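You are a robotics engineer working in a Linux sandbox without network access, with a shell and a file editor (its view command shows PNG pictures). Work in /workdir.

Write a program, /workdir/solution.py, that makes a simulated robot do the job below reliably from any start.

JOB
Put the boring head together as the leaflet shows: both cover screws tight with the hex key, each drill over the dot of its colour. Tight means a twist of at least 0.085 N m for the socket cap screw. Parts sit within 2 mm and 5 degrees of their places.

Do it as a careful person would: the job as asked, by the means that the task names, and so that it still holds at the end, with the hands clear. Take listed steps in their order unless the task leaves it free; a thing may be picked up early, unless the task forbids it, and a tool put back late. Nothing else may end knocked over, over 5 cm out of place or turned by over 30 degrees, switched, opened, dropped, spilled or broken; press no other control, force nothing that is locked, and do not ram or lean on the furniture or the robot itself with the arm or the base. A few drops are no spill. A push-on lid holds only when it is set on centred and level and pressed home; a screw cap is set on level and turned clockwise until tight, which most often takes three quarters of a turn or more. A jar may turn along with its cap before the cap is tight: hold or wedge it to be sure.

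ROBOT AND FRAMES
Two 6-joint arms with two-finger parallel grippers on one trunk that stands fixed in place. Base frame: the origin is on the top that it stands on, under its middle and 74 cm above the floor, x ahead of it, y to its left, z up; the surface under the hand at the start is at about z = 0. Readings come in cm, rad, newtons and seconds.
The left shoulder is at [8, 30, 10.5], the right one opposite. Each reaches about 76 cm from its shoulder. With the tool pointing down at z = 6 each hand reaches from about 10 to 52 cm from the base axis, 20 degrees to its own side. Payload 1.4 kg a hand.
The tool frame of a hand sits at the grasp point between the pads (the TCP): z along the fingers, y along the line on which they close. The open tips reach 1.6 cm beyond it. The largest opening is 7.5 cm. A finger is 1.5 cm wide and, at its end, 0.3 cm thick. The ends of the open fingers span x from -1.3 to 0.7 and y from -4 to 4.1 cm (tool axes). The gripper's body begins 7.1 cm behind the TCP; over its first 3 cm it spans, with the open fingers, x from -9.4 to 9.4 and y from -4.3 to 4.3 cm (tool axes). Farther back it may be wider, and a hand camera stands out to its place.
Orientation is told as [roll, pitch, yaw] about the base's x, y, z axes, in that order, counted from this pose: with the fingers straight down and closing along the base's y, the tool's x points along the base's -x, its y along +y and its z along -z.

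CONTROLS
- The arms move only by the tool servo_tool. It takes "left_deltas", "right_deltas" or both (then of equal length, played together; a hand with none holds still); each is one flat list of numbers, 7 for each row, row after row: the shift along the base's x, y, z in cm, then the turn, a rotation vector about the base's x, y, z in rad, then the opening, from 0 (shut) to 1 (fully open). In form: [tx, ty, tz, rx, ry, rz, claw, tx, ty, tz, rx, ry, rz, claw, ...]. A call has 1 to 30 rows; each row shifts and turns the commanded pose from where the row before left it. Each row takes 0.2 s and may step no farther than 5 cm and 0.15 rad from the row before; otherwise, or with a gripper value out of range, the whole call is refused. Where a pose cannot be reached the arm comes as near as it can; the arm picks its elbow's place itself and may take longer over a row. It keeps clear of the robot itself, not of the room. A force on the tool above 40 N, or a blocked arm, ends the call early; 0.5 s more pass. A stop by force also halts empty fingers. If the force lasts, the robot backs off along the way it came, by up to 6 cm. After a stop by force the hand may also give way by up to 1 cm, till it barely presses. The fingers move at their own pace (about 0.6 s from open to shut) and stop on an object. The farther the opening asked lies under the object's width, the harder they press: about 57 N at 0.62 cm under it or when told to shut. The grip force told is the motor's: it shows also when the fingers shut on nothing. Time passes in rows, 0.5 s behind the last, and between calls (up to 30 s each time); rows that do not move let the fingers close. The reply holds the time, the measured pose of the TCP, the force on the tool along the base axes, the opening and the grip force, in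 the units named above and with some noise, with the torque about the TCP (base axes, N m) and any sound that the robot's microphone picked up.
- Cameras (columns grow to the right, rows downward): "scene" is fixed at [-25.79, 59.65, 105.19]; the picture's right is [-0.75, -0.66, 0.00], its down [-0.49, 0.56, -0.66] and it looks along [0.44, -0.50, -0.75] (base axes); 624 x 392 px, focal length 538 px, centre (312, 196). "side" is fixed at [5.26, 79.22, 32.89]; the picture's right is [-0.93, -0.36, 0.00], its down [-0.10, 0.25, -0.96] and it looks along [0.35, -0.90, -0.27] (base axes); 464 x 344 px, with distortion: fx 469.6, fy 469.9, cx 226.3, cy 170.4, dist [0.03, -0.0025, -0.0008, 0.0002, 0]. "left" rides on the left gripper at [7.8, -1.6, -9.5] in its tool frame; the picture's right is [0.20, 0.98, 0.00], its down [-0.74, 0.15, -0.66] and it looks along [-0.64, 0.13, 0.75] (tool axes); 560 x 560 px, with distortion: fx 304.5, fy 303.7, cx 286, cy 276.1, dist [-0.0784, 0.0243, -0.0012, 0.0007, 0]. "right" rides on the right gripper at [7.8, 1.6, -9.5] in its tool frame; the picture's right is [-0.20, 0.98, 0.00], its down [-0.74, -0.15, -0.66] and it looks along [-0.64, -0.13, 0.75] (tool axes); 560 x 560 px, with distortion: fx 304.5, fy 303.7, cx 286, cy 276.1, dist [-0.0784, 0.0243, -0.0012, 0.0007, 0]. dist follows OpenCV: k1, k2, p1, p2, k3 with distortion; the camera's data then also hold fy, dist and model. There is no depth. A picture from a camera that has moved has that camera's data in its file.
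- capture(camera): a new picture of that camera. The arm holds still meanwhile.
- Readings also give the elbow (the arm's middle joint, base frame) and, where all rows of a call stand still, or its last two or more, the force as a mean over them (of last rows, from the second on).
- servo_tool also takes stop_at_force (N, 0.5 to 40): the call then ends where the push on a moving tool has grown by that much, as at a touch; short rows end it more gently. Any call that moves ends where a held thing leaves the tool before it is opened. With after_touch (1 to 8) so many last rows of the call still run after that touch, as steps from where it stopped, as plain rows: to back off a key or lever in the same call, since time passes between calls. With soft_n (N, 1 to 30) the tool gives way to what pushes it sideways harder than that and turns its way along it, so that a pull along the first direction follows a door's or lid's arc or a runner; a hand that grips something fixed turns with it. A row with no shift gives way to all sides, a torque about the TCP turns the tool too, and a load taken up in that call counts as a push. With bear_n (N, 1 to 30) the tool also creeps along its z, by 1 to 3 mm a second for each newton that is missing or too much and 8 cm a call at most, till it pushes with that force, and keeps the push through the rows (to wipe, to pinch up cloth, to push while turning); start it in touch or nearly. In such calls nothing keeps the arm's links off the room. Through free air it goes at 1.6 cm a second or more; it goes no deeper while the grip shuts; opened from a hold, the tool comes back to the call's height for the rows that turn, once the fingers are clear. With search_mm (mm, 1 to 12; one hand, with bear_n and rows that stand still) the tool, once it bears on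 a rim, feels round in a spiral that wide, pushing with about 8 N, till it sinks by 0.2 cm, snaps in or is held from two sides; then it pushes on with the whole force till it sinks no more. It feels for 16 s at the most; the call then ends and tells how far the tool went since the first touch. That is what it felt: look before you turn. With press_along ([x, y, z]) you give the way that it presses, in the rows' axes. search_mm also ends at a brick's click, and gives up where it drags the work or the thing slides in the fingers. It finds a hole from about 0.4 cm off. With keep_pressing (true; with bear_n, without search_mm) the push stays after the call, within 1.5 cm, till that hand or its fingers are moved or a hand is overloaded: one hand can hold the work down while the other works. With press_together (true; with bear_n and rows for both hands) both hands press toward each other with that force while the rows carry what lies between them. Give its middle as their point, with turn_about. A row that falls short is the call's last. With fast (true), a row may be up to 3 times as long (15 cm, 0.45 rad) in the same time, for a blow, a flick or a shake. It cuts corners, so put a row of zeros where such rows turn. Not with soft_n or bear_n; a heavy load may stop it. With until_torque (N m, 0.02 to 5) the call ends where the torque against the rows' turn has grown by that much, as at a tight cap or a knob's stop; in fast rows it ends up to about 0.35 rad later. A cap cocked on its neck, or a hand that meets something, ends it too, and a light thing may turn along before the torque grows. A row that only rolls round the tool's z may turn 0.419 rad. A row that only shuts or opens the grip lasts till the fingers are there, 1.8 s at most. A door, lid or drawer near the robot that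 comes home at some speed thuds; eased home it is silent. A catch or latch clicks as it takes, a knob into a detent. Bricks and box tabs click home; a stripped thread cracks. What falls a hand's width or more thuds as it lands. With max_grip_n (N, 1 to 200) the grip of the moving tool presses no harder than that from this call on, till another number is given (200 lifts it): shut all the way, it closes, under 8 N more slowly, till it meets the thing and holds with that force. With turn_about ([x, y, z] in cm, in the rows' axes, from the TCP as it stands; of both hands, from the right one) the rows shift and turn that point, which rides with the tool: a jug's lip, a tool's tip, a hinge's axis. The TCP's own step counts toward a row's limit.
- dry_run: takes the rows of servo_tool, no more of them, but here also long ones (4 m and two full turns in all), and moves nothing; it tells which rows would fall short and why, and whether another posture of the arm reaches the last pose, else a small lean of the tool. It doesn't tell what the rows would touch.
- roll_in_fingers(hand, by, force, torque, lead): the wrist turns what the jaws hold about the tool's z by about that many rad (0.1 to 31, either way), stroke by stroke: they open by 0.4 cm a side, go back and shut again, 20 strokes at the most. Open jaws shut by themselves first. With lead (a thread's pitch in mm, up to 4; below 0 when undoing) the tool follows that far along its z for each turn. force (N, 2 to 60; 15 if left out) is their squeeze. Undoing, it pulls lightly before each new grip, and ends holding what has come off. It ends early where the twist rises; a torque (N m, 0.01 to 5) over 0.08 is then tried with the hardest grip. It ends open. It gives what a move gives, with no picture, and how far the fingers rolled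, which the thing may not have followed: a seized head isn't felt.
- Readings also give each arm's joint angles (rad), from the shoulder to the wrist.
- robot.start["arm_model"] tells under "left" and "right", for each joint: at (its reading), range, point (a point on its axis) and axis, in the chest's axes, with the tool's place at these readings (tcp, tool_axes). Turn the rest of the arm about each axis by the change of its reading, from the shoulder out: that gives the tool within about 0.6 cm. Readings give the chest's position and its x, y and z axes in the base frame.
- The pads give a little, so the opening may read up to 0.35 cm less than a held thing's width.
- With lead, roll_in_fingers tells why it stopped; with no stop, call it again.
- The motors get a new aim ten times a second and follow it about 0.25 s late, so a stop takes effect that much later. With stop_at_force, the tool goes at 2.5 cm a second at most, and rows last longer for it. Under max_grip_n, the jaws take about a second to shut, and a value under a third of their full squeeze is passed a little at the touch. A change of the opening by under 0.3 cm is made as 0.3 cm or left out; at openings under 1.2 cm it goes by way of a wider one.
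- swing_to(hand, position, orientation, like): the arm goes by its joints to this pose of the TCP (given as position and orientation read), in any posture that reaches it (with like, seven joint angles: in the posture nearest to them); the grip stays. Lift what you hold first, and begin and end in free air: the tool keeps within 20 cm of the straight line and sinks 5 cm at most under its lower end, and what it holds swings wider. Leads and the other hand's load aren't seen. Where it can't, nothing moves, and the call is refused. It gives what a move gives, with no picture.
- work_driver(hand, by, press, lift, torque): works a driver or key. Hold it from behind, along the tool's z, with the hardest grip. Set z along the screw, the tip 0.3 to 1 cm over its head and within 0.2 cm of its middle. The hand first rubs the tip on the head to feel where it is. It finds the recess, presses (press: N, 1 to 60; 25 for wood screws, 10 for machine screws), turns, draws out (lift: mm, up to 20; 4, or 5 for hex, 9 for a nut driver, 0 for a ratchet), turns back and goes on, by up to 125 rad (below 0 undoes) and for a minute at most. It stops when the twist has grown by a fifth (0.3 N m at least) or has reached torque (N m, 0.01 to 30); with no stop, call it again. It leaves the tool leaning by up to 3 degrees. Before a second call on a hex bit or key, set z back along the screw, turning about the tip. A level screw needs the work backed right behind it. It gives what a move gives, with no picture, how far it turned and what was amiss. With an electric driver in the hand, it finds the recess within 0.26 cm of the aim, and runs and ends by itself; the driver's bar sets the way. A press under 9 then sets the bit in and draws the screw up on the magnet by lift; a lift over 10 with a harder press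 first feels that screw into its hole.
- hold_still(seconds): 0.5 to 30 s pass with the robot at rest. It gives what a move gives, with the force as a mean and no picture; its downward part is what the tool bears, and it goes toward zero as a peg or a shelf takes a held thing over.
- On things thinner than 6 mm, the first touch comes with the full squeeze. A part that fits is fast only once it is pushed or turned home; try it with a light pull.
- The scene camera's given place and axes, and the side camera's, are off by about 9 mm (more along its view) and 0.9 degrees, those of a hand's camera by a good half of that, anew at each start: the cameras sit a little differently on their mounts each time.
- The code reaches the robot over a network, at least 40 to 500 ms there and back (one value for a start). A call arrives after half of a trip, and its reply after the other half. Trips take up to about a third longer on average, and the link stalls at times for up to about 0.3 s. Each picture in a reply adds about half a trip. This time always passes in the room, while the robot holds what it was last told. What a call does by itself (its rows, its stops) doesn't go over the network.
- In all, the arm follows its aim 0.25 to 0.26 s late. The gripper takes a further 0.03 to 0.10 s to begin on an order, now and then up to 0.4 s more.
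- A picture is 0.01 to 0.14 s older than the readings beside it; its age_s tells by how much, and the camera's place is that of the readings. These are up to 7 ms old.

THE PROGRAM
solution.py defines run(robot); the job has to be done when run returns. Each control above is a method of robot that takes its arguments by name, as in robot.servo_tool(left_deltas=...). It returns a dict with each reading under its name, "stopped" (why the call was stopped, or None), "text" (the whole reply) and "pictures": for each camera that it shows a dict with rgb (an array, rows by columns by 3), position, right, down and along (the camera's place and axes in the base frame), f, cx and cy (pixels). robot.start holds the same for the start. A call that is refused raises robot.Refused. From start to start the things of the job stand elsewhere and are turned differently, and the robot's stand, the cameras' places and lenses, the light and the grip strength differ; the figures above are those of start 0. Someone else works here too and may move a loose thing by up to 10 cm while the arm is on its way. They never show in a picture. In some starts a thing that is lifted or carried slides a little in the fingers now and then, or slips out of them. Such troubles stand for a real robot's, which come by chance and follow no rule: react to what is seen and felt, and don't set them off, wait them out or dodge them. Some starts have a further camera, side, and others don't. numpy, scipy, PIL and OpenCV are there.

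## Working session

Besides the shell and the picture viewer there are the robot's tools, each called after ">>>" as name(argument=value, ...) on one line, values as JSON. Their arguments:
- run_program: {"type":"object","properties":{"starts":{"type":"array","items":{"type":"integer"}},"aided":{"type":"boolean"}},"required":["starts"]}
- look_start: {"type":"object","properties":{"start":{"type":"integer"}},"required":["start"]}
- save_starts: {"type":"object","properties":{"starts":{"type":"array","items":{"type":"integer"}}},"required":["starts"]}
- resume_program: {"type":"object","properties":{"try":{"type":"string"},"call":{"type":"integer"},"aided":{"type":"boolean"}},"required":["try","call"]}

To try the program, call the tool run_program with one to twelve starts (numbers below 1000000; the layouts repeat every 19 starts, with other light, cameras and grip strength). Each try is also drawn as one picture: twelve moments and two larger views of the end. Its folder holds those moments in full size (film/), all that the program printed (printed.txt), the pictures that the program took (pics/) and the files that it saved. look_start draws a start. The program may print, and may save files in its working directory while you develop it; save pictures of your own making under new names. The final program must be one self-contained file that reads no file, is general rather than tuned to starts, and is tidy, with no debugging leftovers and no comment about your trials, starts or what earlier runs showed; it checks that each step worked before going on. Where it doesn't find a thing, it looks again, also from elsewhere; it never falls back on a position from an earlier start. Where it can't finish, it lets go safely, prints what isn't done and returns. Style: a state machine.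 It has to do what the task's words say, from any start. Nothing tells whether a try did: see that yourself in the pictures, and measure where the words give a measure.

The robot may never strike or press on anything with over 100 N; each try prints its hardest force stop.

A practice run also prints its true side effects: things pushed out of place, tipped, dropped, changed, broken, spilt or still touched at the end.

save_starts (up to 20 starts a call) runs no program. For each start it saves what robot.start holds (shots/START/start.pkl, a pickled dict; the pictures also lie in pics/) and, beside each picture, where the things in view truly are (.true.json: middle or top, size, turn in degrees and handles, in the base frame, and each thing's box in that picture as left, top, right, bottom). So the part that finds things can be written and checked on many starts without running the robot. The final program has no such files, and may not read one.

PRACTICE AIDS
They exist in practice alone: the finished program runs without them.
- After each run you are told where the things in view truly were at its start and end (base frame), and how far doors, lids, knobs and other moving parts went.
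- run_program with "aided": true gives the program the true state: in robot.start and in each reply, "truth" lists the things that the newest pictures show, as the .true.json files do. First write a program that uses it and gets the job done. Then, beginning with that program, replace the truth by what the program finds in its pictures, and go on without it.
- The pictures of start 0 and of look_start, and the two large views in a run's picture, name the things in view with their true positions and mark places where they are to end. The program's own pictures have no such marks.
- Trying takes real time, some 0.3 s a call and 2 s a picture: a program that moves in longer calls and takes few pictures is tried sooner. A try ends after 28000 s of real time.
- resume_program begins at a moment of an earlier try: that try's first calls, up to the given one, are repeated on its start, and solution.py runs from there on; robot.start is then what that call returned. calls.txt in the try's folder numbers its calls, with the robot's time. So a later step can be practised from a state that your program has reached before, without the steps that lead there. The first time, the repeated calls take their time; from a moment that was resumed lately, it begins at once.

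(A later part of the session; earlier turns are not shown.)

```bash
cd /workdir; cat src/g_bench.py
```

```text
# ---------------------------------------------------------------------------
# The bench: what is known of the things on it, kept up to date from every picture
# ---------------------------------------------------------------------------

SEARCH_X, SEARCH_Y = (-28.0, 24.0), (-54.0, 52.0)
PARKED = {"left": np.array([1.15, -0.1, 1.75, 1.1, 0.0, 0.0]), "right": np.array([-1.15, -0.1, 1.75, 1.1, 0.0, 0.0])}
LOOKOUTS = ((13, 17, 0.0), (20, 20, 0.25), (29, 19, 0.35), (27, 15, 0.0), (38, 15, 0.25), (46, 15, 0.45))   # reach, height and lean of the tool


def is_searched(places):
    """Whether places lie on the part of the table around the mat, and not behind the leaflet."""
    x, y = places[..., 0], places[..., 1]
    return (x > SEARCH_X[0]) & (x < np.where(abs(y) < 24, 17, SEARCH_X[1])) & (y > SEARCH_Y[0]) & (y < SEARCH_Y[1])


def locate_kit(data):
    """The kit's frame in the base frame, from a picture of a fixed camera, or None."""
    picture, kit, cell, materials = Picture(data), kit_shape(np.eye(4)), 0.5, (MAT, WOOD, GREEN)
    ground = np.moveaxis(np.mgrid[-25:100:cell, -90:90:cell, 1.5:2], 0, -1)[:, :, 0]
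    pixels = picture.project(ground)
    seen = np.dstack([(picture.rate(pixels, m) > 0.3) & picture.shows(pixels, 0) for m in materials]).astype(np.float32)
    plan = np.moveaxis(np.mgrid[-24:24:cell, -50:50:cell, -999:-998], 0, -1)[:, :, 0]
    expected = kit.materials[kit.cast(1000 * UP, unit(plan.reshape(-1, 3)))[1]].reshape(plan.shape[:2])
    template = np.dstack([np.where(expected == m, 3.0 if m == GREEN else 1.0, -0.7) for m in materials]).astype(np.float32)
    middle, best = (plan.shape[1] / 2, plan.shape[0] / 2), (-math.inf, None)
    for yaw in np.arange(-0.45, 0.46, 0.05):
        turned = cv2.warpAffine(template, cv2.getRotationMatrix2D(middle, math.degrees(yaw), 1), plan.shape[1::-1])
        _, score, _, (col, row) = cv2.minMaxLoc(cv2.matchTemplate(seen, turned, cv2.TM_CCORR))
        best = max(best, (score, shift(*(ground[row, col] - plan[0, 0])[:2]) @ rz(yaw)), key=lambda pair: pair[0])
    T = best[1]
    fit = fit_edges(kit, T, spreads((1, 1, 0.6), (0.01, 0.01, 0.03)), T[:3, 3], picture, COVER.shape.placed(T @ COVER_STRIPS), (5, 3, 2, 1))
    return shift(*fit.pose[:2, 3]) @ rz(yaw_of(fit.pose)) if fit.support > 0.3 else None


def at_rest(kind, T, spread, housing):
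    """The pose of rest that a part near the pose T is in, and the twists about its middle by which it may differ from that."""
    tilt, heading, middle = tilt_of(T), heading_of(T), apply(T, kind.middle)
    for seat in housing.seats[kind]:
        gap = difference(T, kind.aligned(seat.pose, T))
        if norm(gap[:2]) < 0.4 and -0.8 < gap[2] < seat.depth - 0.2 and norm(gap[3:]) < 0.15:
            return shift(z=gap[2]) @ kind.aligned(seat.pose, T), spreads((0.05, 0.05, 0.2), 0.015)
    for socket in kind.sockets:
        if kind is KEY and tilt < 0.25 and norm(socket.pose[:3, 3] - T[:3, 3]) < 0.8:
            freedom = spreads(0.02, (0.05, 0.05, 0.1))
            freedom[:3] += np.cross(freedom[3:].T, kind.middle - 0.6 * UP).T
            return shift_by(socket.pose[:3, 3] + 0.6 * (UP - T[:3, 2]) - T[:3, 3]) @ T, freedom
        if kind.is_round and tilt < 0.2 and norm(apply(socket.pose, kind.middle) - middle) < 0.45:
            return socket.pose, spreads((0.08, 0.08, 0.03), 0.025)
    for level in (0, MAT_TOP):
        rest = kind.resting(min(kind.tilts, key=lambda t: abs(t - tilt)), heading, (*middle[:2], level))
        if kind.is_round and angle(rest[:3, 2], T[:3, 2]) < 0.2 and abs(apply(rest, kind.middle)[2] - middle[2]) < 0.3:
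            return rest, spreads((spread, spread, 0.02), (0.01, 0.01, 0.6 * spread), rz(heading))
    return T, spreads((spread, spread, 0.15), (0.02, 0.02, 0.08) if kind is COVER else (0.1, 0.12, 0.2), rz(heading))


def fit_resting(kind, T, spread, housing, picture, others, sigmas):
    guess, freedom = at_rest(kind, T, spread, housing)
    return fit_edges(kind.shape, guess, freedom, apply(guess, kind.middle), picture, others, sigmas)


class Spotter:
    """Finds parts in a picture where the known things don't explain its colours."""

    def __init__(self, picture, housing, fixtures, parts):
        self.picture, self.housing, self.known = picture, housing, fixtures + parts
        self.tops = Shape([solid for solid in self.known if not solid[0] and solid[3] != UNKNOWN])
        backdrop = picture.likelihood[[MAT, WOOD, WHITE]].max(0) + 0.03
        self.evidence = {m: np.log((picture.likelihood[m] + 0.03) / backdrop).clip(-0.4 if m in (STEEL, HOLE) else -1.5, 1.5)
                         for m in (BRASS, RED, BLACK, YELLOW, STEEL, HOLE)}
        self.free = np.ones(picture.sight.shape, np.uint8)
        for solid in fixtures:
            if solid[3] == WOOD and solid[2].max() < BACKDROP_SIZE:
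                self.paint(Shape([solid]).outline, 0)
                self.paint(Shape([solid]).outline * (1, 1, 0) + UP * (solid[1][2, 3] + solid[2][2]), 1, 0)
        self.cover_up([solid for solid in self.known if solid[3] not in (MAT, WOOD, UNKNOWN)])
        self.free[picture.sight < FAR] = 0

    def paint(self, points, value, rim=4):
        points = points[apply(inv(self.picture.pose), points)[:, 2] > 1]
        if len(points):
            hull = cv2.convexHull(np.rint(self.picture.project(points)).astype(np.int32))
            cv2.fillConvexPoly(self.free, hull, value)
            cv2.polylines(self.free, [hull], True, 0, max(rim, 1))

    def cover_up(self, solids):
        for solid in solids:
            self.paint(Shape([solid]).outline, 0)

    def blobs(self, mask, least, most):
        """The middles and masks of the unexplained patches on the bench whose area is within limits, the largest first."""
        mask = cv2.morphologyEx(mask.astype(np.uint8) * self.free, cv2.MORPH_CLOSE, np.ones((3, 3)))
        _, labels, stats, centres = cv2.connectedComponentsWithStats(mask)
        places = self.picture.on_plane(centres[1:], 3.5)
        distances = norm(places - self.picture.eye)
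        areas = stats[1:, cv2.CC_STAT_AREA] * (distances / self.picture.f) ** 2
        good = (areas > least) & (areas < most) & (distances < 55) & is_searched(places)
        return [(centres[k + 1], labels == k + 1) for k in np.argsort(-areas * good)[:12] if good[k]]

    def resting(self, kind, pixel):
        """The poses on a top in which a part would show its colour at a pixel."""
        for tilt in kind.tilts:
            upright = kind.resting(tilt, 0, (0, 0, 0))
            place = self.picture.on_plane(pixel, apply(upright, kind.mark)[2] + MAT_TOP)
            for level in set(self.tops.heights(place + 0.7 * np.vstack([np.eye(3)[:2], -np.eye(3)[:2]])).round(1)):
                for heading in np.arange(0, 2 * math.pi, math.pi / 8) if 0 < tilt < math.pi else (0.0,):
                    mark = apply(rz(heading) @ upright, kind.mark)
                    yield shift_by(self.picture.on_plane(pixel, mark[2] + level) - mark) @ rz(heading) @ upright
        for socket in kind.sockets * (kind is KEY):
            mark = apply(socket.pose, kind.mark)
            if norm(self.picture.on_plane(pixel, mark[2]) - mark) < 3:
                yield from socket.pose @ rz(np.arange(0, math.pi, math.pi / 12))

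    def propped(self, kind, pixel):
        """The same for a part that leans on something: turned any way, and as far back as there is room for it."""
        known, eye, ray = Shape(self.known), self.picture.eye, self.picture.rays([pixel])
        depths = known.cast(eye, ray)[0] - np.arange(0, 7, 0.25)
        turns = rz(np.arange(0, 2 * math.pi, math.pi / 8))[:, None] @ ry(np.arange(0.35, 3, 0.35)) @ shift_by(-kind.mark)
        poses = shift_by(eye + depths[:, None] * ray) @ turns.reshape(-1, 1, 4, 4)
        has_room = known.distance(apply(poses, kind.shape.skin), 0.2).min(-1) > -0.08
        return [row[free.argmax()] for row, free in zip(poses, has_room) if free.any() and depths[0] < 36]

    def rate(self, kind, T, play):
        """How much of the picture a part explains at the best of a few small shifts, and that pose.

        It is 0 unless the part shows its colour and what is around it doesn't.
        """
        picture, shape = self.picture, Shape(kind.shape.placed(T))
        pixels = picture.project(apply(T, kind.shape.outline))
        if picture.shows(pixels, FAR / 2).mean() < 0.8:
            return 0.0, T
        spacing = max(1.2, math.sqrt(np.prod(np.ptp(pixels, axis=0)) / 400))
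        low, high = pixels.min(0) - 4 * spacing, pixels.max(0) + 4 * spacing
        grid = np.moveaxis(np.mgrid[low[0]:high[0]:spacing, low[1]:high[1]:spacing], 0, -1)
        materials = shape.materials[shape.cast(picture.eye, picture.rays(grid.reshape(-1, 2)))[1]].reshape(grid.shape[:2])
        inside = (materials != UNKNOWN).astype(np.uint8)
        around = grid[cv2.dilate(inside, np.ones((7, 7))) > cv2.dilate(inside, np.ones((3, 3)))]
        grid, materials = grid[inside > 0], materials[inside > 0]
        shifts = np.mgrid[-3:4, -3:4, 0:1].reshape(3, -1).T * play / 3
        moves = picture.project(apply(T, kind.middle) + shifts) - picture.project(apply(T, kind.middle))
        votes = np.zeros((len(moves), len(grid)))
        for material in set(materials):
            where = picture.index(grid[materials == material] + moves[:, None])
            votes[:, materials == material] = self.evidence[material][where] * self.free[where]
        best, where = votes.sum(1).argmax(), picture.index(around + moves[votes.sum(1).argmax()])
        shown = votes[best, materials == kind.colour].sum() > 0.45 * (materials == kind.colour).sum()
        alone = (self.evidence[kind.colour][where] > 0.3)[self.free[where] > 0].sum() < 0.2 * self.free[where].sum()
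        return shown * alone * votes[best].sum() * spacing ** 2, shift_by(shifts[best]) @ T

    def confirm(self, rated, spread):
        """The part whose edges and colours fit best, out of rows of score, pose and kind; or None."""
        best, best_merit = None, 0
        top = sorted(rated, key=lambda row: -row[0])[:4]
        for score, T, kind in top:
            if score > 0.75 * top[0][0] > 0:
                fit = fit_resting(kind, T, spread, self.housing, self.picture, self.known, (3, 1.5, 1))
                merit = fit.support * score * (1.15 if abs(tilt_of(fit.pose) - kind.tilts[0]) < 0.3 else 1)
                has_room = spread < 0.2 or kind is KEY or Shape(self.known).distance(apply(fit.pose, kind.shape.outline), 1).min() > -0.25
                is_clear = fit.is_good and fit.count >= 20 and fit.support > (0.68 if kind.colour == BLACK else 0.58)     # shadows are black too
                if is_clear and fit.strain < 4 and has_room and merit > best_merit:
                    best, best_merit = Part(kind, fit.pose), merit
        return best and self.accept(best)

    def accept(self, part):
        part.update(part.pose, norm(part.middle - self.picture.eye), self.housing)
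        self.known = self.known + part.solids
        self.cover_up(part.solids)
        return part

    def find_cover(self):
        """Tries the places where the cover may have been let go of, and large patches of bare metal."""
        picture, seat, fits = self.picture, self.housing.seats[COVER][0], []
        guesses = [COVER_STRIPS, seat.pose, shift(z=seat.depth) @ seat.pose]
        is_metal = picture.likelihood[[STEEL, WHITE]].max(0) > 0.1 + picture.likelihood[[MAT, WOOD]].max(0)
        ground = picture.on_plane(np.moveaxis(np.indices(is_metal.shape)[::-1], 0, -1), 2.5)
        for _, patch in self.blobs(is_metal & is_searched(ground), 15, 250)[:3]:
            middle, sides, turn = cv2.minAreaRect(ground[patch][:, :2].astype(np.float32))
            guesses.append(shift(*middle, 1.7) @ rz(math.radians(turn + 90 * (sides[0] > sides[1]))))
        for T in guesses:
            middle = apply(T, COVER.middle)
            freedom = np.c_[spreads((1, 2.5, 0.3), (0.05, 0.25, 0.08), T), np.r_[2.5 * unit(picture.eye - middle), 0, 0, 0]]
            for start in (T, fit_colours(COVER.shape, T, freedom, middle, picture, self.known)):
                fits.append(fit_edges(COVER.shape, start, freedom / 3, middle, picture, self.known, (6, 3, 1.5, 1)))
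        fits = [fit for fit in fits if fit.count > 120 and fit.support > 0.68
                and Shape(self.known).distance(apply(fit.pose, COVER.shape.outline), 1).min() > -0.4]
        return fits and self.accept(Part(COVER, max(fits, key=lambda fit: fit.found * fit.support ** 2).pose))

    def parts(self, missed):
        """The parts that show anew. For the kinds that are missed, it also tries the poses that only a fall leads to."""
        found = [self.find_cover()] if COVER in missed else []
        found += [self.confirm([(*self.rate(kind, socket.pose, 0.15), kind)], 0.1) for kind in KINDS if kind.is_round for socket in kind.sockets
                  if norm(socket.pose[:3, 3] - self.picture.eye) < 50
                  and abs(Shape(self.known).distance(apply(socket.pose, kind.middle + UP * 0.7), 1)) > 0.5]
        for colour in (BRASS, YELLOW, RED, BLACK):
            for pixel, patch in self.blobs((self.evidence[colour] > 0.9) & (self.picture.likelihood[colour] > 0.15), 0.25, 30):
                for guesses, kinds in ((self.resting, KINDS), (self.propped, missed)):
                    if self.free[patch].mean() > 0.5:
                        found.append(self.confirm([(*self.rate(kind, T, 0.3 * kind.grips[0].width + 0.2), kind) for kind in kinds
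                                                   if kind.colour == colour for T in guesses(kind, pixel)], 0.25))
        return [part for part in found if part]


class Bench:
    def __init__(self, robot, kit_in_base):
        self.hands = [Hand(robot, name, kit_in_base) for name in ("left", "right")]
        self.surroundings = LEAFLET + Shape(ROBOT_FEET).placed(inv(kit_in_base))
        self.housing = Housing()
        self.parts = [Part(COVER, COVER_STRIPS)]
        self.midway = inv(kit_in_base)[1, 3]    # the y between the two arms
        self.redness = np.zeros(len(DOTS))
        self.surveyed = False
        self.empty_grasps = []      # where the fingers have shut on nothing
        self.sample = Picture(robot.start["pictures"]["left"])      # stands for pictures that are not taken yet
        self.sample.pose = self.hands[0].calibration.mount
        hide_behind_gripper(self.sample, FULL_OPENING)
        self.cells = np.mgrid[SEARCH_X[0]:SEARCH_X[1]:2, SEARCH_Y[0]:SEARCH_Y[1]:2].reshape(2, -1).T
        self.cells = np.c_[self.cells, Shape(BOARD.solids + HOUSING.solids + self.solids()).heights(self.cells) + 0.4]
        self.unseen = np.zeros(len(self.cells))     # how much it is worth to look at each cell
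        self.suspect_everywhere()

    @property
    def fixtures(self):
        return BOARD.solids + self.housing.solids + self.surroundings

    @property
    def holder(self):
        return next((hand for hand in self.hands if hand.held), None)

    @property
    def unread_dots(self):
        return (abs(self.redness) < 1.0) | ((self.redness > 0).sum() != RED_DRILL.count)

    def loose(self, kind):
        return [part for part in self.parts if part.kind is kind and not part.seat]

    def seated(self, seat):
        return next((part for part in self.parts if part.seat is seat), None)

    def lacks(self, kind):
        parts = self.parts + [hand.held for hand in self.hands if hand.held]
        return sum(part.kind is kind for part in parts) < kind.count

    def is_fast(self, part):
        """Whether a seated part is kept in its place by its thread or by later parts."""
        later = {SPINDLE: COVER, COVER: SCREW}.get(part.kind)
        return part.tight or (part.seat and any(other.kind is later and other.seat for other in self.parts))

    def in_the_way(self, kind, place):
        """The loose parts that lie where a part has to go down into a place."""
        points = apply(shift(z=np.linspace(0, place.depth + 1, 5)) @ place.pose, kind.shape.outline)
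        return [part for part in self.parts if not part.seat and Shape(part.solids).distance(points, 1).min() < 0.15]

    def solids(self, without=()):
        return [solid for part in self.parts if part not in without for solid in part.solids]

    def room(self, without=()):
        """Everything that a hand has to keep off. Loose parts get a skin, as they tip over at a touch."""
        solids = self.fixtures + ([] if self.surveyed else [box((-20, 17), (-45, 45), (0, 10.5), UNKNOWN)])
        for part in self.parts:
            if part not in without:
                solids += [(is_round, frame, size + (0 if part.seat else 0.25), material)
                           for is_round, frame, size, material in part.solids if size.min() > 0.02]
        return Shape(solids)

    def stopovers(self, part):
        """Places at which a part can be left for a while: free sockets, and free spots of the mat."""
        kind, others = part.kind, Shape(self.solids([part]))
        for socket in kind.sockets:
            if others.distance(socket.pose[:3, 3] + UP * 1.5, 1) > 0.9:
                for yaw in np.arange(0, math.pi, math.pi / 6) if kind is KEY else (0,):
                    yield Place(socket.pose @ rz(yaw), socket.depth)
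        for spot, space in self.free_spots(part, self.midway + np.array([-16, -8, 0, 8, 16])):
            for tilt in kind.stopover_tilts * (space > 2.5):
                for heading in np.arange(0, 2 * math.pi, math.pi / 4) if tilt else (0,):
                    yield Place(kind.resting(tilt, heading, spot))

    def free_spots(self, part, ys):
        """For each y, a spot near it on the near half of the mat that has room for a part, and how much room that is."""
        spots = np.mgrid[MAT_X[0] + 3:0, MAT_Y[0] + 3:MAT_Y[1] - 3, 2:3].reshape(3, -1).T
        things = Shape([solid for solid in self.room([part]).solids if solid[2].max() < 30])
        space = things.distance(spots, 8)
        for y in ys:
            best = (np.minimum(space, 4.5 if part.kind.is_round else 8) - 0.15 * abs(spots[:, 1] - y)).argmax()
            yield (*spots[best, :2], MAT_TOP), float(space[best])

    def travel(self, hand, goal):
        """Takes a hand to joint angles by a clear way, after parking the other one."""
        for other in self.hands:
            if other is not hand:
                self.park(other)
        self.follow(hand, find_route(self.room(), hand, goal))

    def park(self, hand):
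        if abs(hand.joints - PARKED[hand.name]).max() > 0.15:
            self.follow(hand, find_route(self.room(), hand, PARKED[hand.name]))

    def follow(self, hand, path):
        """The last stretch is a call of its own where it leads close to things: it starts from where the arm truly got."""
        gone = sweep(path)
        tight = clearance(self.room(), hand, path[-1:], hand.balls())[0] < BERTH
        for leg in np.split(path[1:], [np.searchsorted(gone[1:], gone[-1] - 3.5)] if tight else []):
            if len(leg) and hand.drive(leg):
                raise Trouble(f"the {hand.name} hand met something on its way")

    def look(self, hand, is_touching=False):
        """Takes a picture and finds the camera's pose from the kit. An arm that touches something bends, so nothing is learnt from it."""
        picture, calibration = hand.capture(), hand.calibration
        expected = picture.pose = hand.pose @ calibration.mount
        covariance = calibration.uncertainty(hand.joints, hand.ways) + is_touching * spreads(0.05, 0.003) ** 2
        doubt = math.sqrt(np.trace(covariance[3:, 3:])) * picture.f
        kit, others = kit_shape(self.housing.pose), self.surroundings + self.solids()
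        if hand.held:
            others += hand.held.kind.shape.placed(hand.pose @ hand.held.pose)
        if doubt > 6:
            T = fit_colours(kit, np.eye(4), np.linalg.cholesky(covariance), picture.eye, picture, others)
            picture.pose = inv(T) @ picture.pose

        def fit_camera(shape, hiding=()):
            return fit_edges(shape, np.eye(4), 2.5 * np.linalg.cholesky(covariance), picture.eye, picture, others + list(hiding),
                             (6, 3, 2, 1) if doubt > 2 else (2.5, 1.5, 1))

        fit = fit_camera(kit)
        if doubt <= 6 and self.surveyed:
            pose = self.find_housing(picture, fit_camera(BOARD, self.housing.solids), others)
            if abs(apply(pose, DOTS) - apply(self.housing.pose, DOTS)).max() > 0.05:
                slid = fit_camera(kit_shape(pose))
                if slid.support > fit.support + 0.016:
                    fit = slid
                    self.move_housing(pose)
        picture.trusted = doubt < 4 and fit.count <= 200
        if fit.support > 0.55 and fit.count > (300 if doubt > 6 else 60):
            picture.pose, picture.trusted = inv(fit.pose) @ picture.pose, True
            if not is_touching:
                calibration.learn(hand.joints, hand.ways, picture.pose, fit.covariance)
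        else:
            picture.pose = expected
        return picture

    def find_housing(self, picture, board, others):
        """The housing's pose on the board, given the fit of that to a picture. Where it doesn't show well, its pose as it was."""
        eye, others, guess = picture.eye, BOARD.placed(board.pose) + others, board.pose @ self.housing.pose
        slides = self.housing.slides(eye)
        freedom = np.c_[slides, np.linalg.cholesky(board.covariance)]
        fit = fit_edges(HOUSING, guess, freedom, eye, picture, others, (8, 4, 2, 1))
        if fit.is_bad and fit.count > 150:
            guess = fit_colours(HOUSING, guess, 12 * slides, eye, picture, BOARD.solids)
            fit = fit_edges(HOUSING, guess, freedom, eye, picture, BOARD.solids, (8, 4, 2, 1))
        if fit.count < 150 or fit.support < 0.6 or np.trace(fit.doubts[:3, :3]) > 0.24 ** 2:
            return self.housing.pose
        pose = twisted(inv(board.pose) @ guess, slides @ fit.amounts[:3], eye)
        return shift(*pose[:2, 3]) @ rz(yaw_of(pose))

    def move_housing(self, pose):
        for part in self.parts:
            if part.seat:
                part.pose = pose @ inv(self.housing.pose) @ part.pose
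        self.housing.pose = pose

    def take_stock(self, picture, in_hand=()):
        """Follows the parts that a picture should show, forgets those that are gone and adds new ones."""
        if not picture.trusted:
            return
        fixtures, doubted = self.fixtures + list(in_hand), {}
        for part in [part for part in self.parts if not self.is_fast(part)]:
            distance = norm(part.middle - picture.eye)
            fit = fit_resting(part.kind, part.pose, 0.4, self.housing, picture, fixtures + self.solids([part]), (4, 2, 1))
            if part.seat:
                part.doubts = part.doubts + 1 if fit.is_bad and distance < 25 else part.doubts * (not fit.is_good)
                if part.doubts >= 3:
                    part.seat, doubted[part] = None, False
            elif fit.is_good and distance < max(part.seen_from * 1.1, 20):
                part.update(fit.pose, distance, self.housing)
            elif fit.count >= 20 and not fit.is_good:
                doubted[part] = fit.is_bad and distance < 40
        sure = [solid for part in self.parts if part not in doubted for solid in part.solids]
        missed = [kind for kind in KINDS if (self.surveyed and self.lacks(kind)) or any(part.kind is kind for part in doubted)]
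        for found in Spotter(picture, self.housing, fixtures, sure).parts(missed):
            same = [part for part in doubted if part.kind.colour == found.kind.colour and norm(part.middle - found.middle) < 2.2]
            is_real = sum(norm(place - found.middle) < 0.7 for place in self.empty_grasps) < 2
            if is_real and all(doubted[part] or found.seen_from < 1.3 * part.seen_from for part in same):
                doubted.update((part, True) for part in same)
                self.parts.append(found)
        for part in [part for part, gone in doubted.items() if gone]:
            self.parts.remove(part)
            self.suspect(part.middle)
        scene = Shape(fixtures + self.solids())
        clear = self.in_sight(picture, scene, self.cells)
        framed = picture.shows(picture.project(self.cells), FAR / 2)
        self.unseen *= 1 - np.where(clear, 0.85, 0.3 * framed) * self.view_quality(picture, self.cells)
        clear = self.dots_in_sight(picture, scene)
        pixels = picture.project(apply(self.housing.pose, DOTS[clear]))
        self.redness[clear] += picture.rate(pixels, RED) - picture.rate(pixels, BLACK)

    def suspect(self, place):
        """Makes the cells around a place worth a look again, as a part has got away from there."""
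        self.unseen = np.maximum(self.unseen, 3 * np.exp(-norm(self.cells[:, :2] - place[:2]) / 7) * is_searched(self.cells))

    def suspect_everywhere(self):
        off_mat = np.maximum(abs(self.cells[:, :2] - (0, np.mean(MAT_Y))) - (MAT_X[1], np.ptp(MAT_Y) / 2), 0)
        self.unseen = np.maximum(self.unseen, np.exp(-norm(off_mat) / 4) * is_searched(self.cells) * np.where(self.cells[:, 2] > 1.5, 0.4, 1))

    @staticmethod
    def in_sight(picture, scene, points):
        distance = norm(points - picture.eye)
        return picture.shows(picture.project(points), distance) & (scene.cast(picture.eye, unit(points - picture.eye))[0] > distance - 0.1)

    def dots_in_sight(self, picture, scene):
        dots = apply(self.housing.pose, DOTS)
        return self.in_sight(picture, scene, dots) & (unit(picture.eye - dots)[:, 0] < -0.25) & (norm(picture.eye - dots) < 45)

    @staticmethod
    def view_quality(picture, points):
        toward = picture.eye - points
        return np.interp(norm(toward), (35, 55), (1, 0)) * np.interp(unit(toward)[:, 2], (0.35, 0.6), (0, 1))

    def worth_for_search(self, picture):
        return self.unseen @ (self.view_quality(picture, self.cells) * picture.shows(picture.project(self.cells), FAR / 2))

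    def worth_for_dots(self, picture):
        return (self.dots_in_sight(picture, Shape(self.solids())) & self.unread_dots).sum()

    def worth_for_check(self, picture):
        middles = np.array([part.middle for part in self.parts if not self.is_fast(part)])
        return np.interp(norm(middles - picture.eye), (23, 26), (1, 0)) @ picture.shows(picture.project(middles), FAR / 2)

    def best_lookout(self, hands, worth):
        """The hand and the joint angles of the view that is worth most, for the least travel."""
        room, views = self.room(), []
        poses = np.array([rz(azimuth) @ shift(reach, 0, height - 10.5) @ ry(-lean) @ rz(roll) @ DOWN for reach, height, lean in LOOKOUTS
                          for azimuth in np.arange(-1.2, 1.21, 0.3) for roll in (-0.7, 0, 0.7)])
        for hand in hands:
            joints = inverse(poses)
            joints = joints[(joint_margin(joints) > JOINT_RESERVE) & (clearance(room, hand, joints, hand.balls()) >= BERTH - 0.2)]
            for q, T in zip(joints, hand.calibration.tool(joints)):
                self.sample.pose, travel = T @ hand.calibration.mount, abs(q - hand.joints).max()
                views.append((worth(self.sample) * (travel > 0.2) / (3 + travel), hand, q))
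        return max(views, key=lambda view: view[0])[1:]
```

```bash
cd /workdir; cat src/h_carrying.py src/i_key.py
```

```text
# ---------------------------------------------------------------------------
# Taking a part up and setting it down
# ---------------------------------------------------------------------------

# Where a part is tried around a hole, one after another: along and across the camera's view, which shows the latter better
TRIALS = [(0.0, 0.0)] * 3 + [(1.3 * r * math.cos(2.4 * k), 0.9 * r * math.sin(2.4 * k)) for k, r in enumerate(np.linspace(0.06, 0.2, 12))]
STRETCH = 0.8       # how far a part is sent below where it is: that makes the push when it is stopped
ARM_GIVE = 0.15     # how much too low it then reads


def trial_offset(hand, number):
    view = (hand.pose @ hand.calibration.mount)[:3, 2]
    return apply(rz(math.atan2(view[1], view[0])), (*TRIALS[number % len(TRIALS)], 0))[:2]


def find_held(bench, hand, picture):
    """Refits the held part to a picture. Tells whether it is still between the fingers."""
    kind, tool = hand.held.kind, picture.pose @ inv(hand.calibration.mount)
    guess, others = tool @ hand.held.pose, bench.fixtures + bench.solids()
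    pivot, downward = apply(guess, UP * hand.grip.height), np.r_[UP - tool[:3, 1] * tool[2, 1], 0, 0, 0]
    firm = fit_edges(kind.shape, guess, spreads(0.025, 0.008, tool), pivot, picture, others, (2, 1))
    slid = fit_edges(kind.shape, guess, np.c_[spreads((0.07, 0.04, 0.07), (0.012, 0.15, 0.012), tool), 0.4 * downward], pivot,
                     picture, others, (12, 6, 3, 1.5, 1))
    fit = firm if firm.support > slid.support - 0.12 and firm.strain < 5 else slid
    if fit.support > 0.45:
        hand.held.pose = inv(tool) @ fit.pose
    return fit.support > 0.45


def look_at_held(bench, hand):
    """Tells how far the held part's foot has moved in the fingers since the last look."""
    before, picture = hand.held.pose, bench.look(hand)
    if not find_held(bench, hand, picture):
        raise Trouble(f"the {hand.held.kind.name} is not as it should be in the {hand.name} hand")
    return norm(hand.held.pose[:3, 3] - before[:3, 3])


def range_by_touch(bench, hand, height):
    """A picture shows the ray on which the held part's foot is; that it bears on a top of known height tells where on that ray."""
    picture = bench.look(hand, is_touching=True)
    if picture.trusted and find_held(bench, hand, picture):
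        tool = picture.pose @ inv(hand.calibration.mount)
        foot = apply(tool, hand.held.pose[:3, 3])
        error = (foot - picture.eye) * (height - foot[2]) / (foot[2] - picture.eye[2])
        if norm(error) < 0.45:
            hand.held.pose = inv(tool) @ shift_by(error) @ tool @ hand.held.pose


def take_up(bench, part, carry):
    hand, grip, kind = carry.hand, carry.grip, part.kind

    def tool(height):
        return shift(z=height) @ kind.aligned(part.pose, carry.take) @ inv(carry.hold)

    def check():
        before = part.middle
        bench.take_stock(bench.look(hand))
        if part not in bench.parts or part.seat or norm(part.middle - before) > 1.0:
            raise Trouble(f"the {kind.name} is not as it was")
        if np.isinf(Grasp(hand, grip, carry.hold[None]).costs(bench.room([part]), kind, kind.aligned(part.pose, carry.take)[None], -0.12)):
            raise Trouble(f"there is no room for the fingers at the {kind.name}")

    hand.open_to(grip.opening)
    bench.travel(hand, hand.joints_for(tool(kind.lift)))
    check()
    hand.settle(tool(kind.lift), 0.25, tries=2)
    hand.move_to(tool(0.3))
    check()
    hand.settle(tool(0), 0.1, tries=3)
    hold = inv(hand.pose) @ kind.aligned(part.pose, carry.take)
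    hand.open_to(0)
    bench.parts.remove(part)
    if not -0.4 < hand.width - grip.width < 0.25:
        trouble = Trouble(f"the fingers closed to {hand.width:.2f} cm on the {kind.name}")
        if hand.width < 0.15:
            bench.empty_grasps.append(part.middle)
        hand.open_to(grip.opening)
        bench.suspect(part.middle)
        raise trouble
    pinched = apply(hold, UP * grip.height)     # the fingers centre the part and turn it square to their faces
    hold = twisted(hold, np.r_[0, -pinched[1], 0, rotvec(turn_onto(hold[:3, :3] @ carry.hold[1, :3], np.eye(3)[1]))], pinched)
    hand.held, hand.grip = Part(kind, hold), grip
    hand.rise(kind.lift)
    look_at_held(bench, hand)


def bring_over(bench, hand, place):
    """Brings the held part to just over a place, or over the mouth of its hole."""
    def tool(height):
        return shift(z=height) @ place.pose @ inv(hand.held.pose)

    kind = hand.held.kind
    bench.travel(hand, hand.joints_for(tool(max(kind.lift, place.depth + 0.8))))
    look_at_held(bench, hand)
    if np.isinf(Grasp(hand, hand.grip, hand.held.pose[None]).costs(bench.room(), kind, place.pose[None], -0.12)):
        raise Trouble(f"the {kind.name} has slid in the fingers")
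    hand.settle(tool(max(kind.lift, place.depth + 0.8)), 0.25, tries=2)
    hand.move_to(tool(place.depth + 0.4))
    look_at_held(bench, hand)


class Insertion:
    """Puts the held part into a hole by touch. Positions count from the part's place."""

    def __init__(self, bench, hand, place):
        self.bench, self.hand, self.place = bench, hand, place
        self.spot = np.zeros(2)
        self.home = min(place.depth / 2, 0.45)      # a part that is stopped below this height is home

    def tool(self, height):
        return shift(*self.spot, height) @ self.place.pose @ inv(self.hand.held.pose)

    @property
    def position(self):
        return (self.hand.pose @ self.hand.held.pose)[:3, 3] - self.place.pose[:3, 3]

    def run(self):
        """Dips the part at the hole's mouth, here and there, till it sinks in and goes home."""
        hand, depth = self.hand, self.place.depth
        for number in range(len(TRIALS)):
            self.spot = trial_offset(hand, number)
            hand.move_to(self.tool(depth + 0.3))
            if number % 4 == 2:
                look_at_held(self.bench, hand)
            hand.settle(self.tool(depth + 0.3), 0.1, tries=1)
            height = self.sink()
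            for wiggle in range(5):
                if self.home <= height < depth - 0.5:
                    hand.move_to(self.tool(height), touching=True)
                    self.spot = self.position[:2] + 0.1 * np.array([math.cos(2.5 * wiggle), math.sin(2.5 * wiggle)])
                    height = self.sink()
            hand.move_to(self.tool(self.position[2] - 0.2), touching=True)
            if height < self.home:
                return
            if number % 4 == 0 and height >= depth - 0.5:
                range_by_touch(self.bench, hand, self.place.pose[2, 3] + depth)
        hand.move_to(self.tool(depth + 0.5))
        raise Trouble(f"the {hand.held.kind.name} does not go in")

    def sink(self):
        """Lowers the part stretch by stretch till it is stopped, and tells at what height."""
        while True:
            before = self.position[2]
            self.hand.move_to(self.tool(max(before - STRETCH, -STRETCH)), step=0.4, touching=True)
            if self.position[2] > before - 0.35:
                return self.position[2] + ARM_GIVE


def set_down(hand, place):
    hand.move_to(shift(z=-0.2) @ place.pose @ inv(hand.held.pose), step=0.3, touching=True)


def let_go(bench, hand):
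    """Opens the fingers, withdraws and looks at the part that was left."""
    part = Part(hand.held.kind, hand.pose @ hand.held.pose)
    hand.held = None
    hand.open_to(hand.grip.opening)
    bench.parts.append(part)
    hand.rise(part.kind.lift)
    bench.take_stock(bench.look(hand))


def nudge(bench, part, push):
    """Pushes a part along stretch by stretch, and no farther than it goes easily."""
    hand, over = push.hand, shift(z=3.2) @ push.start
    hand.open_to(0)
    bench.travel(hand, hand.joints_for(over))
    bench.look(hand)
    hand.settle(over, 0.25, tries=2)
    hand.move_to(shift(z=0.3) @ push.start)
    hand.settle(push.start, 0.1, tries=2)
    along, gone = unit(push.way), 0.0
    while gone < norm(push.way) - 0.3:
        hand.move_to(shift_by((gone + STRETCH) * along) @ push.start, step=0.4, touching=True)
        before, gone = gone, (hand.pose - push.start)[:3, 3] @ along
        if gone < before + 0.15:
            break
    hand.move_to(shift_by((gone - 0.4) * along) @ push.start)
    hand.rise(5)
    hand.open_to(FULL_OPENING)
    bench.parts.remove(part)
    bench.suspect(part.middle + push.way)
    bench.take_stock(bench.look(hand))


def lay_down(bench, hand):
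    """Lowers a part, however it sits in the fingers, till it meets a free spot of the mat, and lets go of it there."""
    kind = hand.held.kind
    spot, _ = next(bench.free_spots(hand.held, [bench.midway + (14 if hand.name == "left" else -14)]))
    over = shift(*spot[:2], MAT_TOP + kind.length + 4) @ rz(math.pi / 2 * (kind is COVER)) @ DOWN
    options = hand.calibration.joints(over @ rz(np.array([0, math.pi])))
    bench.travel(hand, options[joint_margin(options).argmax()])
    over = hand.pose
    for depth in np.arange(0.5, over[2, 3] - MAT_TOP - 1.8, 0.5):
        if hand.slide(shift(z=-depth) @ over, touching=True) or hand.pose[2, 3] > over[2, 3] - depth + 0.3:
            break
    hand.held = None
    hand.open_to(FULL_OPENING if kind is COVER else hand.grip.opening + 1.5)
    hand.rise(kind.lift)
    bench.suspect(over[:3, 3])
    bench.take_stock(bench.look(hand))


# ---------------------------------------------------------------------------
# Driving a screw with the key
# ---------------------------------------------------------------------------

SIXTH_TURN = math.pi / 3
SOCKET_DEPTH = 0.37
KEY_PRESS = 0.8         # how far below the head's top the key's tip is sent
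STIFF_TWIST = 0.12      # N m: a stroke stops when the twist has grown by this much
FINAL_TWIST = 0.32      # N m as read, of which the wrist's friction makes up to 0.1


def longest_stroke(hand, hold, centre):
    """The key's spin at the start of the longest stroke that an arm can make over a screw, and that stroke."""
    spins = np.arange(48) * SIXTH_TURN / 8
    poses = shift(*centre, np.array([4.8, 6.4]))[:, None] @ rz(spins) @ inv(hold)
    margins = joint_margin(hand.calibration.joints(poses)).min(0)
    for sixths in (3, 2):
        worst = np.min([np.roll(margins, k) for k in range(8 * sixths + 1)], 0)
        if worst.max() > 0.04:
            return spins[worst.argmax()], sixths * SIXTH_TURN
    return 0.0, 0.0


def driving_station(place):
    """The station of the key over a screw: it needs a grip on the handle and an arm that can make a good stroke."""
    def costs(grasp):
        strokes = [longest_stroke(grasp.hand, hold, place.pose[:2, 3])[1] * (grasp.grip is HANDLE_GRIP) for hold in grasp.holds]
        return np.array([[4 * (math.pi / stroke - 1) if stroke else np.inf] * 2 for stroke in strokes])

    return Station(place, KEY.spins(place.pose), cache(costs))


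class Driver:
    """Turns a screw home stroke by stroke, drawing the key out of the socket for each way back."""

    def __init__(self, bench, hand, screw):
        self.bench, self.hand, self.screw = bench, hand, screw
        self.offset = np.zeros(2)       # of the screw from its seat, as the key's tip reads in it
        self.top = screw.pose[2, 3] + SCREW.length      # of the head, as the key's tip reads on it
        self.start, self.stroke = longest_stroke(hand, hand.held.pose, self.centre)
        self.spin, self.misses, self.strokes = self.start, 0, 0

    def tool(self, place, height, spin):
        return shift(*place, height) @ rz(spin) @ inv(self.hand.held.pose)

    @property
    def centre(self):
        return self.screw.seat.pose[:2, 3] + self.offset

    @property
    def tip(self):
        return (self.hand.pose @ self.hand.held.pose)[:3, 3]

    @property
    def engaged(self):
        return -0.55 < self.tip[2] - self.top < -0.22 and norm(self.tip[:2] - self.centre) < 0.35

    def turn(self, place, height, spin, **options):
        path = [self.hand.joints_for(T) for T in self.tool(place, height, np.linspace(self.spin, spin, 20)[1:])]
        stopped, self.spin = self.hand.drive(path, turn=0.14, touching=True, **options), spin
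        if stopped:
            self.spin += math.remainder(yaw_of(self.hand.pose @ self.hand.held.pose) - spin, 2 * math.pi)
        return stopped

    def dip(self, place):
        self.hand.settle(self.tool(place, self.top + 0.4, self.spin), 0.06, tries=3)
        self.hand.move_to(self.tool(place, self.top - KEY_PRESS, self.spin), step=0.4, touching=True)

    def draw_out(self):
        self.hand.move_to(self.tool(self.centre, self.top + 0.6, self.spin))

    def measure_screw(self):
        """Takes the screw's height from a picture, as its axis is known. Tells whether it showed well enough."""
        bench, hand, screw = self.bench, self.hand, self.screw
        picture = bench.look(hand)
        others = bench.fixtures + bench.solids([screw]) + KEY.shape.placed(hand.pose @ hand.held.pose)
        guess = shift(z=(TIGHT_SCREW_FOOT - screw.seat.pose[2, 3]) / 2) @ screw.seat.pose
        fit = fit_edges(SCREW.shape, guess, spreads((0.02, 0.02, 0.3), 0.005), guess[:3, 3], picture, others, (4, 2, 1))
        if picture.trusted and fit.is_good:
            screw.pose = fit.pose
        return picture.trusted and fit.is_good

    def approach(self):
        self.bench.travel(self.hand, self.hand.joints_for(self.tool(self.centre, self.top + 2.0, self.start)))
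        look_at_held(self.bench, self.hand)
        self.feel_top()

    def feel_top(self):
        """Touches the head beside its socket, which tells how high it reads, and where the key's tip truly is."""
        self.hand.move_to(self.tool(self.centre, self.top + 2.0, self.spin))
        is_measured = self.measure_screw()
        self.dip(self.centre + (0.3, 0))
        if is_measured:
            range_by_touch(self.bench, self.hand, self.screw.pose[2, 3] + SCREW.length)
        self.top = self.tip[2]
        self.draw_out()

    def make_stroke(self):
        """Tells whether the stroke ended on a rise of the twist."""
        if look_at_held(self.bench, self.hand) > 0.2 or self.misses % 4 == 3:
            self.feel_top()
        place = self.centre + trial_offset(self.hand, self.misses)
        self.dip(place)
        landed = self.tip[:2]
        stiff = self.turn(place, self.top - KEY_PRESS, self.start - SIXTH_TURN, until_torque=STIFF_TWIST)
        if not self.engaged:
            self.misses += 1
            return False
        self.offset += (landed - self.centre) * (0.5 if self.strokes else 1)
        self.misses, self.strokes = 0, self.strokes + 1
        if not stiff:
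            stiff = self.turn(self.centre, self.top - KEY_PRESS, self.start - self.stroke, until_torque=STIFF_TWIST)
        if self.engaged:
            self.top = self.tip[2] + SOCKET_DEPTH
        return bool(stiff)

    def pull_tight(self):
        """Turns on in small steps. Tells whether the twist got as high as it should within the stroke."""
        self.hand.move_to(self.tool(self.centre, self.top - KEY_PRESS, self.spin), touching=True)
        twists = [0.0]
        while min(twists[-2:]) < FINAL_TWIST:
            if self.spin - 0.08 < self.start - self.stroke or self.turn(self.centre, self.top - KEY_PRESS, self.spin - 0.08):
                return False
            twists.append(self.hand.reply[self.hand.name + "_torque"][2])
        return self.engaged

    def ease_off(self):
        """Lets the arm's twist go, so that the key comes out of the socket freely."""
        self.turn(self.centre, self.tip[2], self.spin + 0.1)

    def go_back(self):
        self.draw_out()
        self.turn(self.centre, self.top + 0.6, self.start)

    def check_seated(self):
        """Lifts the key off and makes sure that the screw's head does not stand proud of the cover."""
        self.draw_out()
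        self.hand.rise(1.5)
        if self.measure_screw() and self.screw.pose[2, 3] > TIGHT_SCREW_FOOT + 0.2:
            raise Trouble("the screw is stiff before it is home")
        self.screw.tight = True
```

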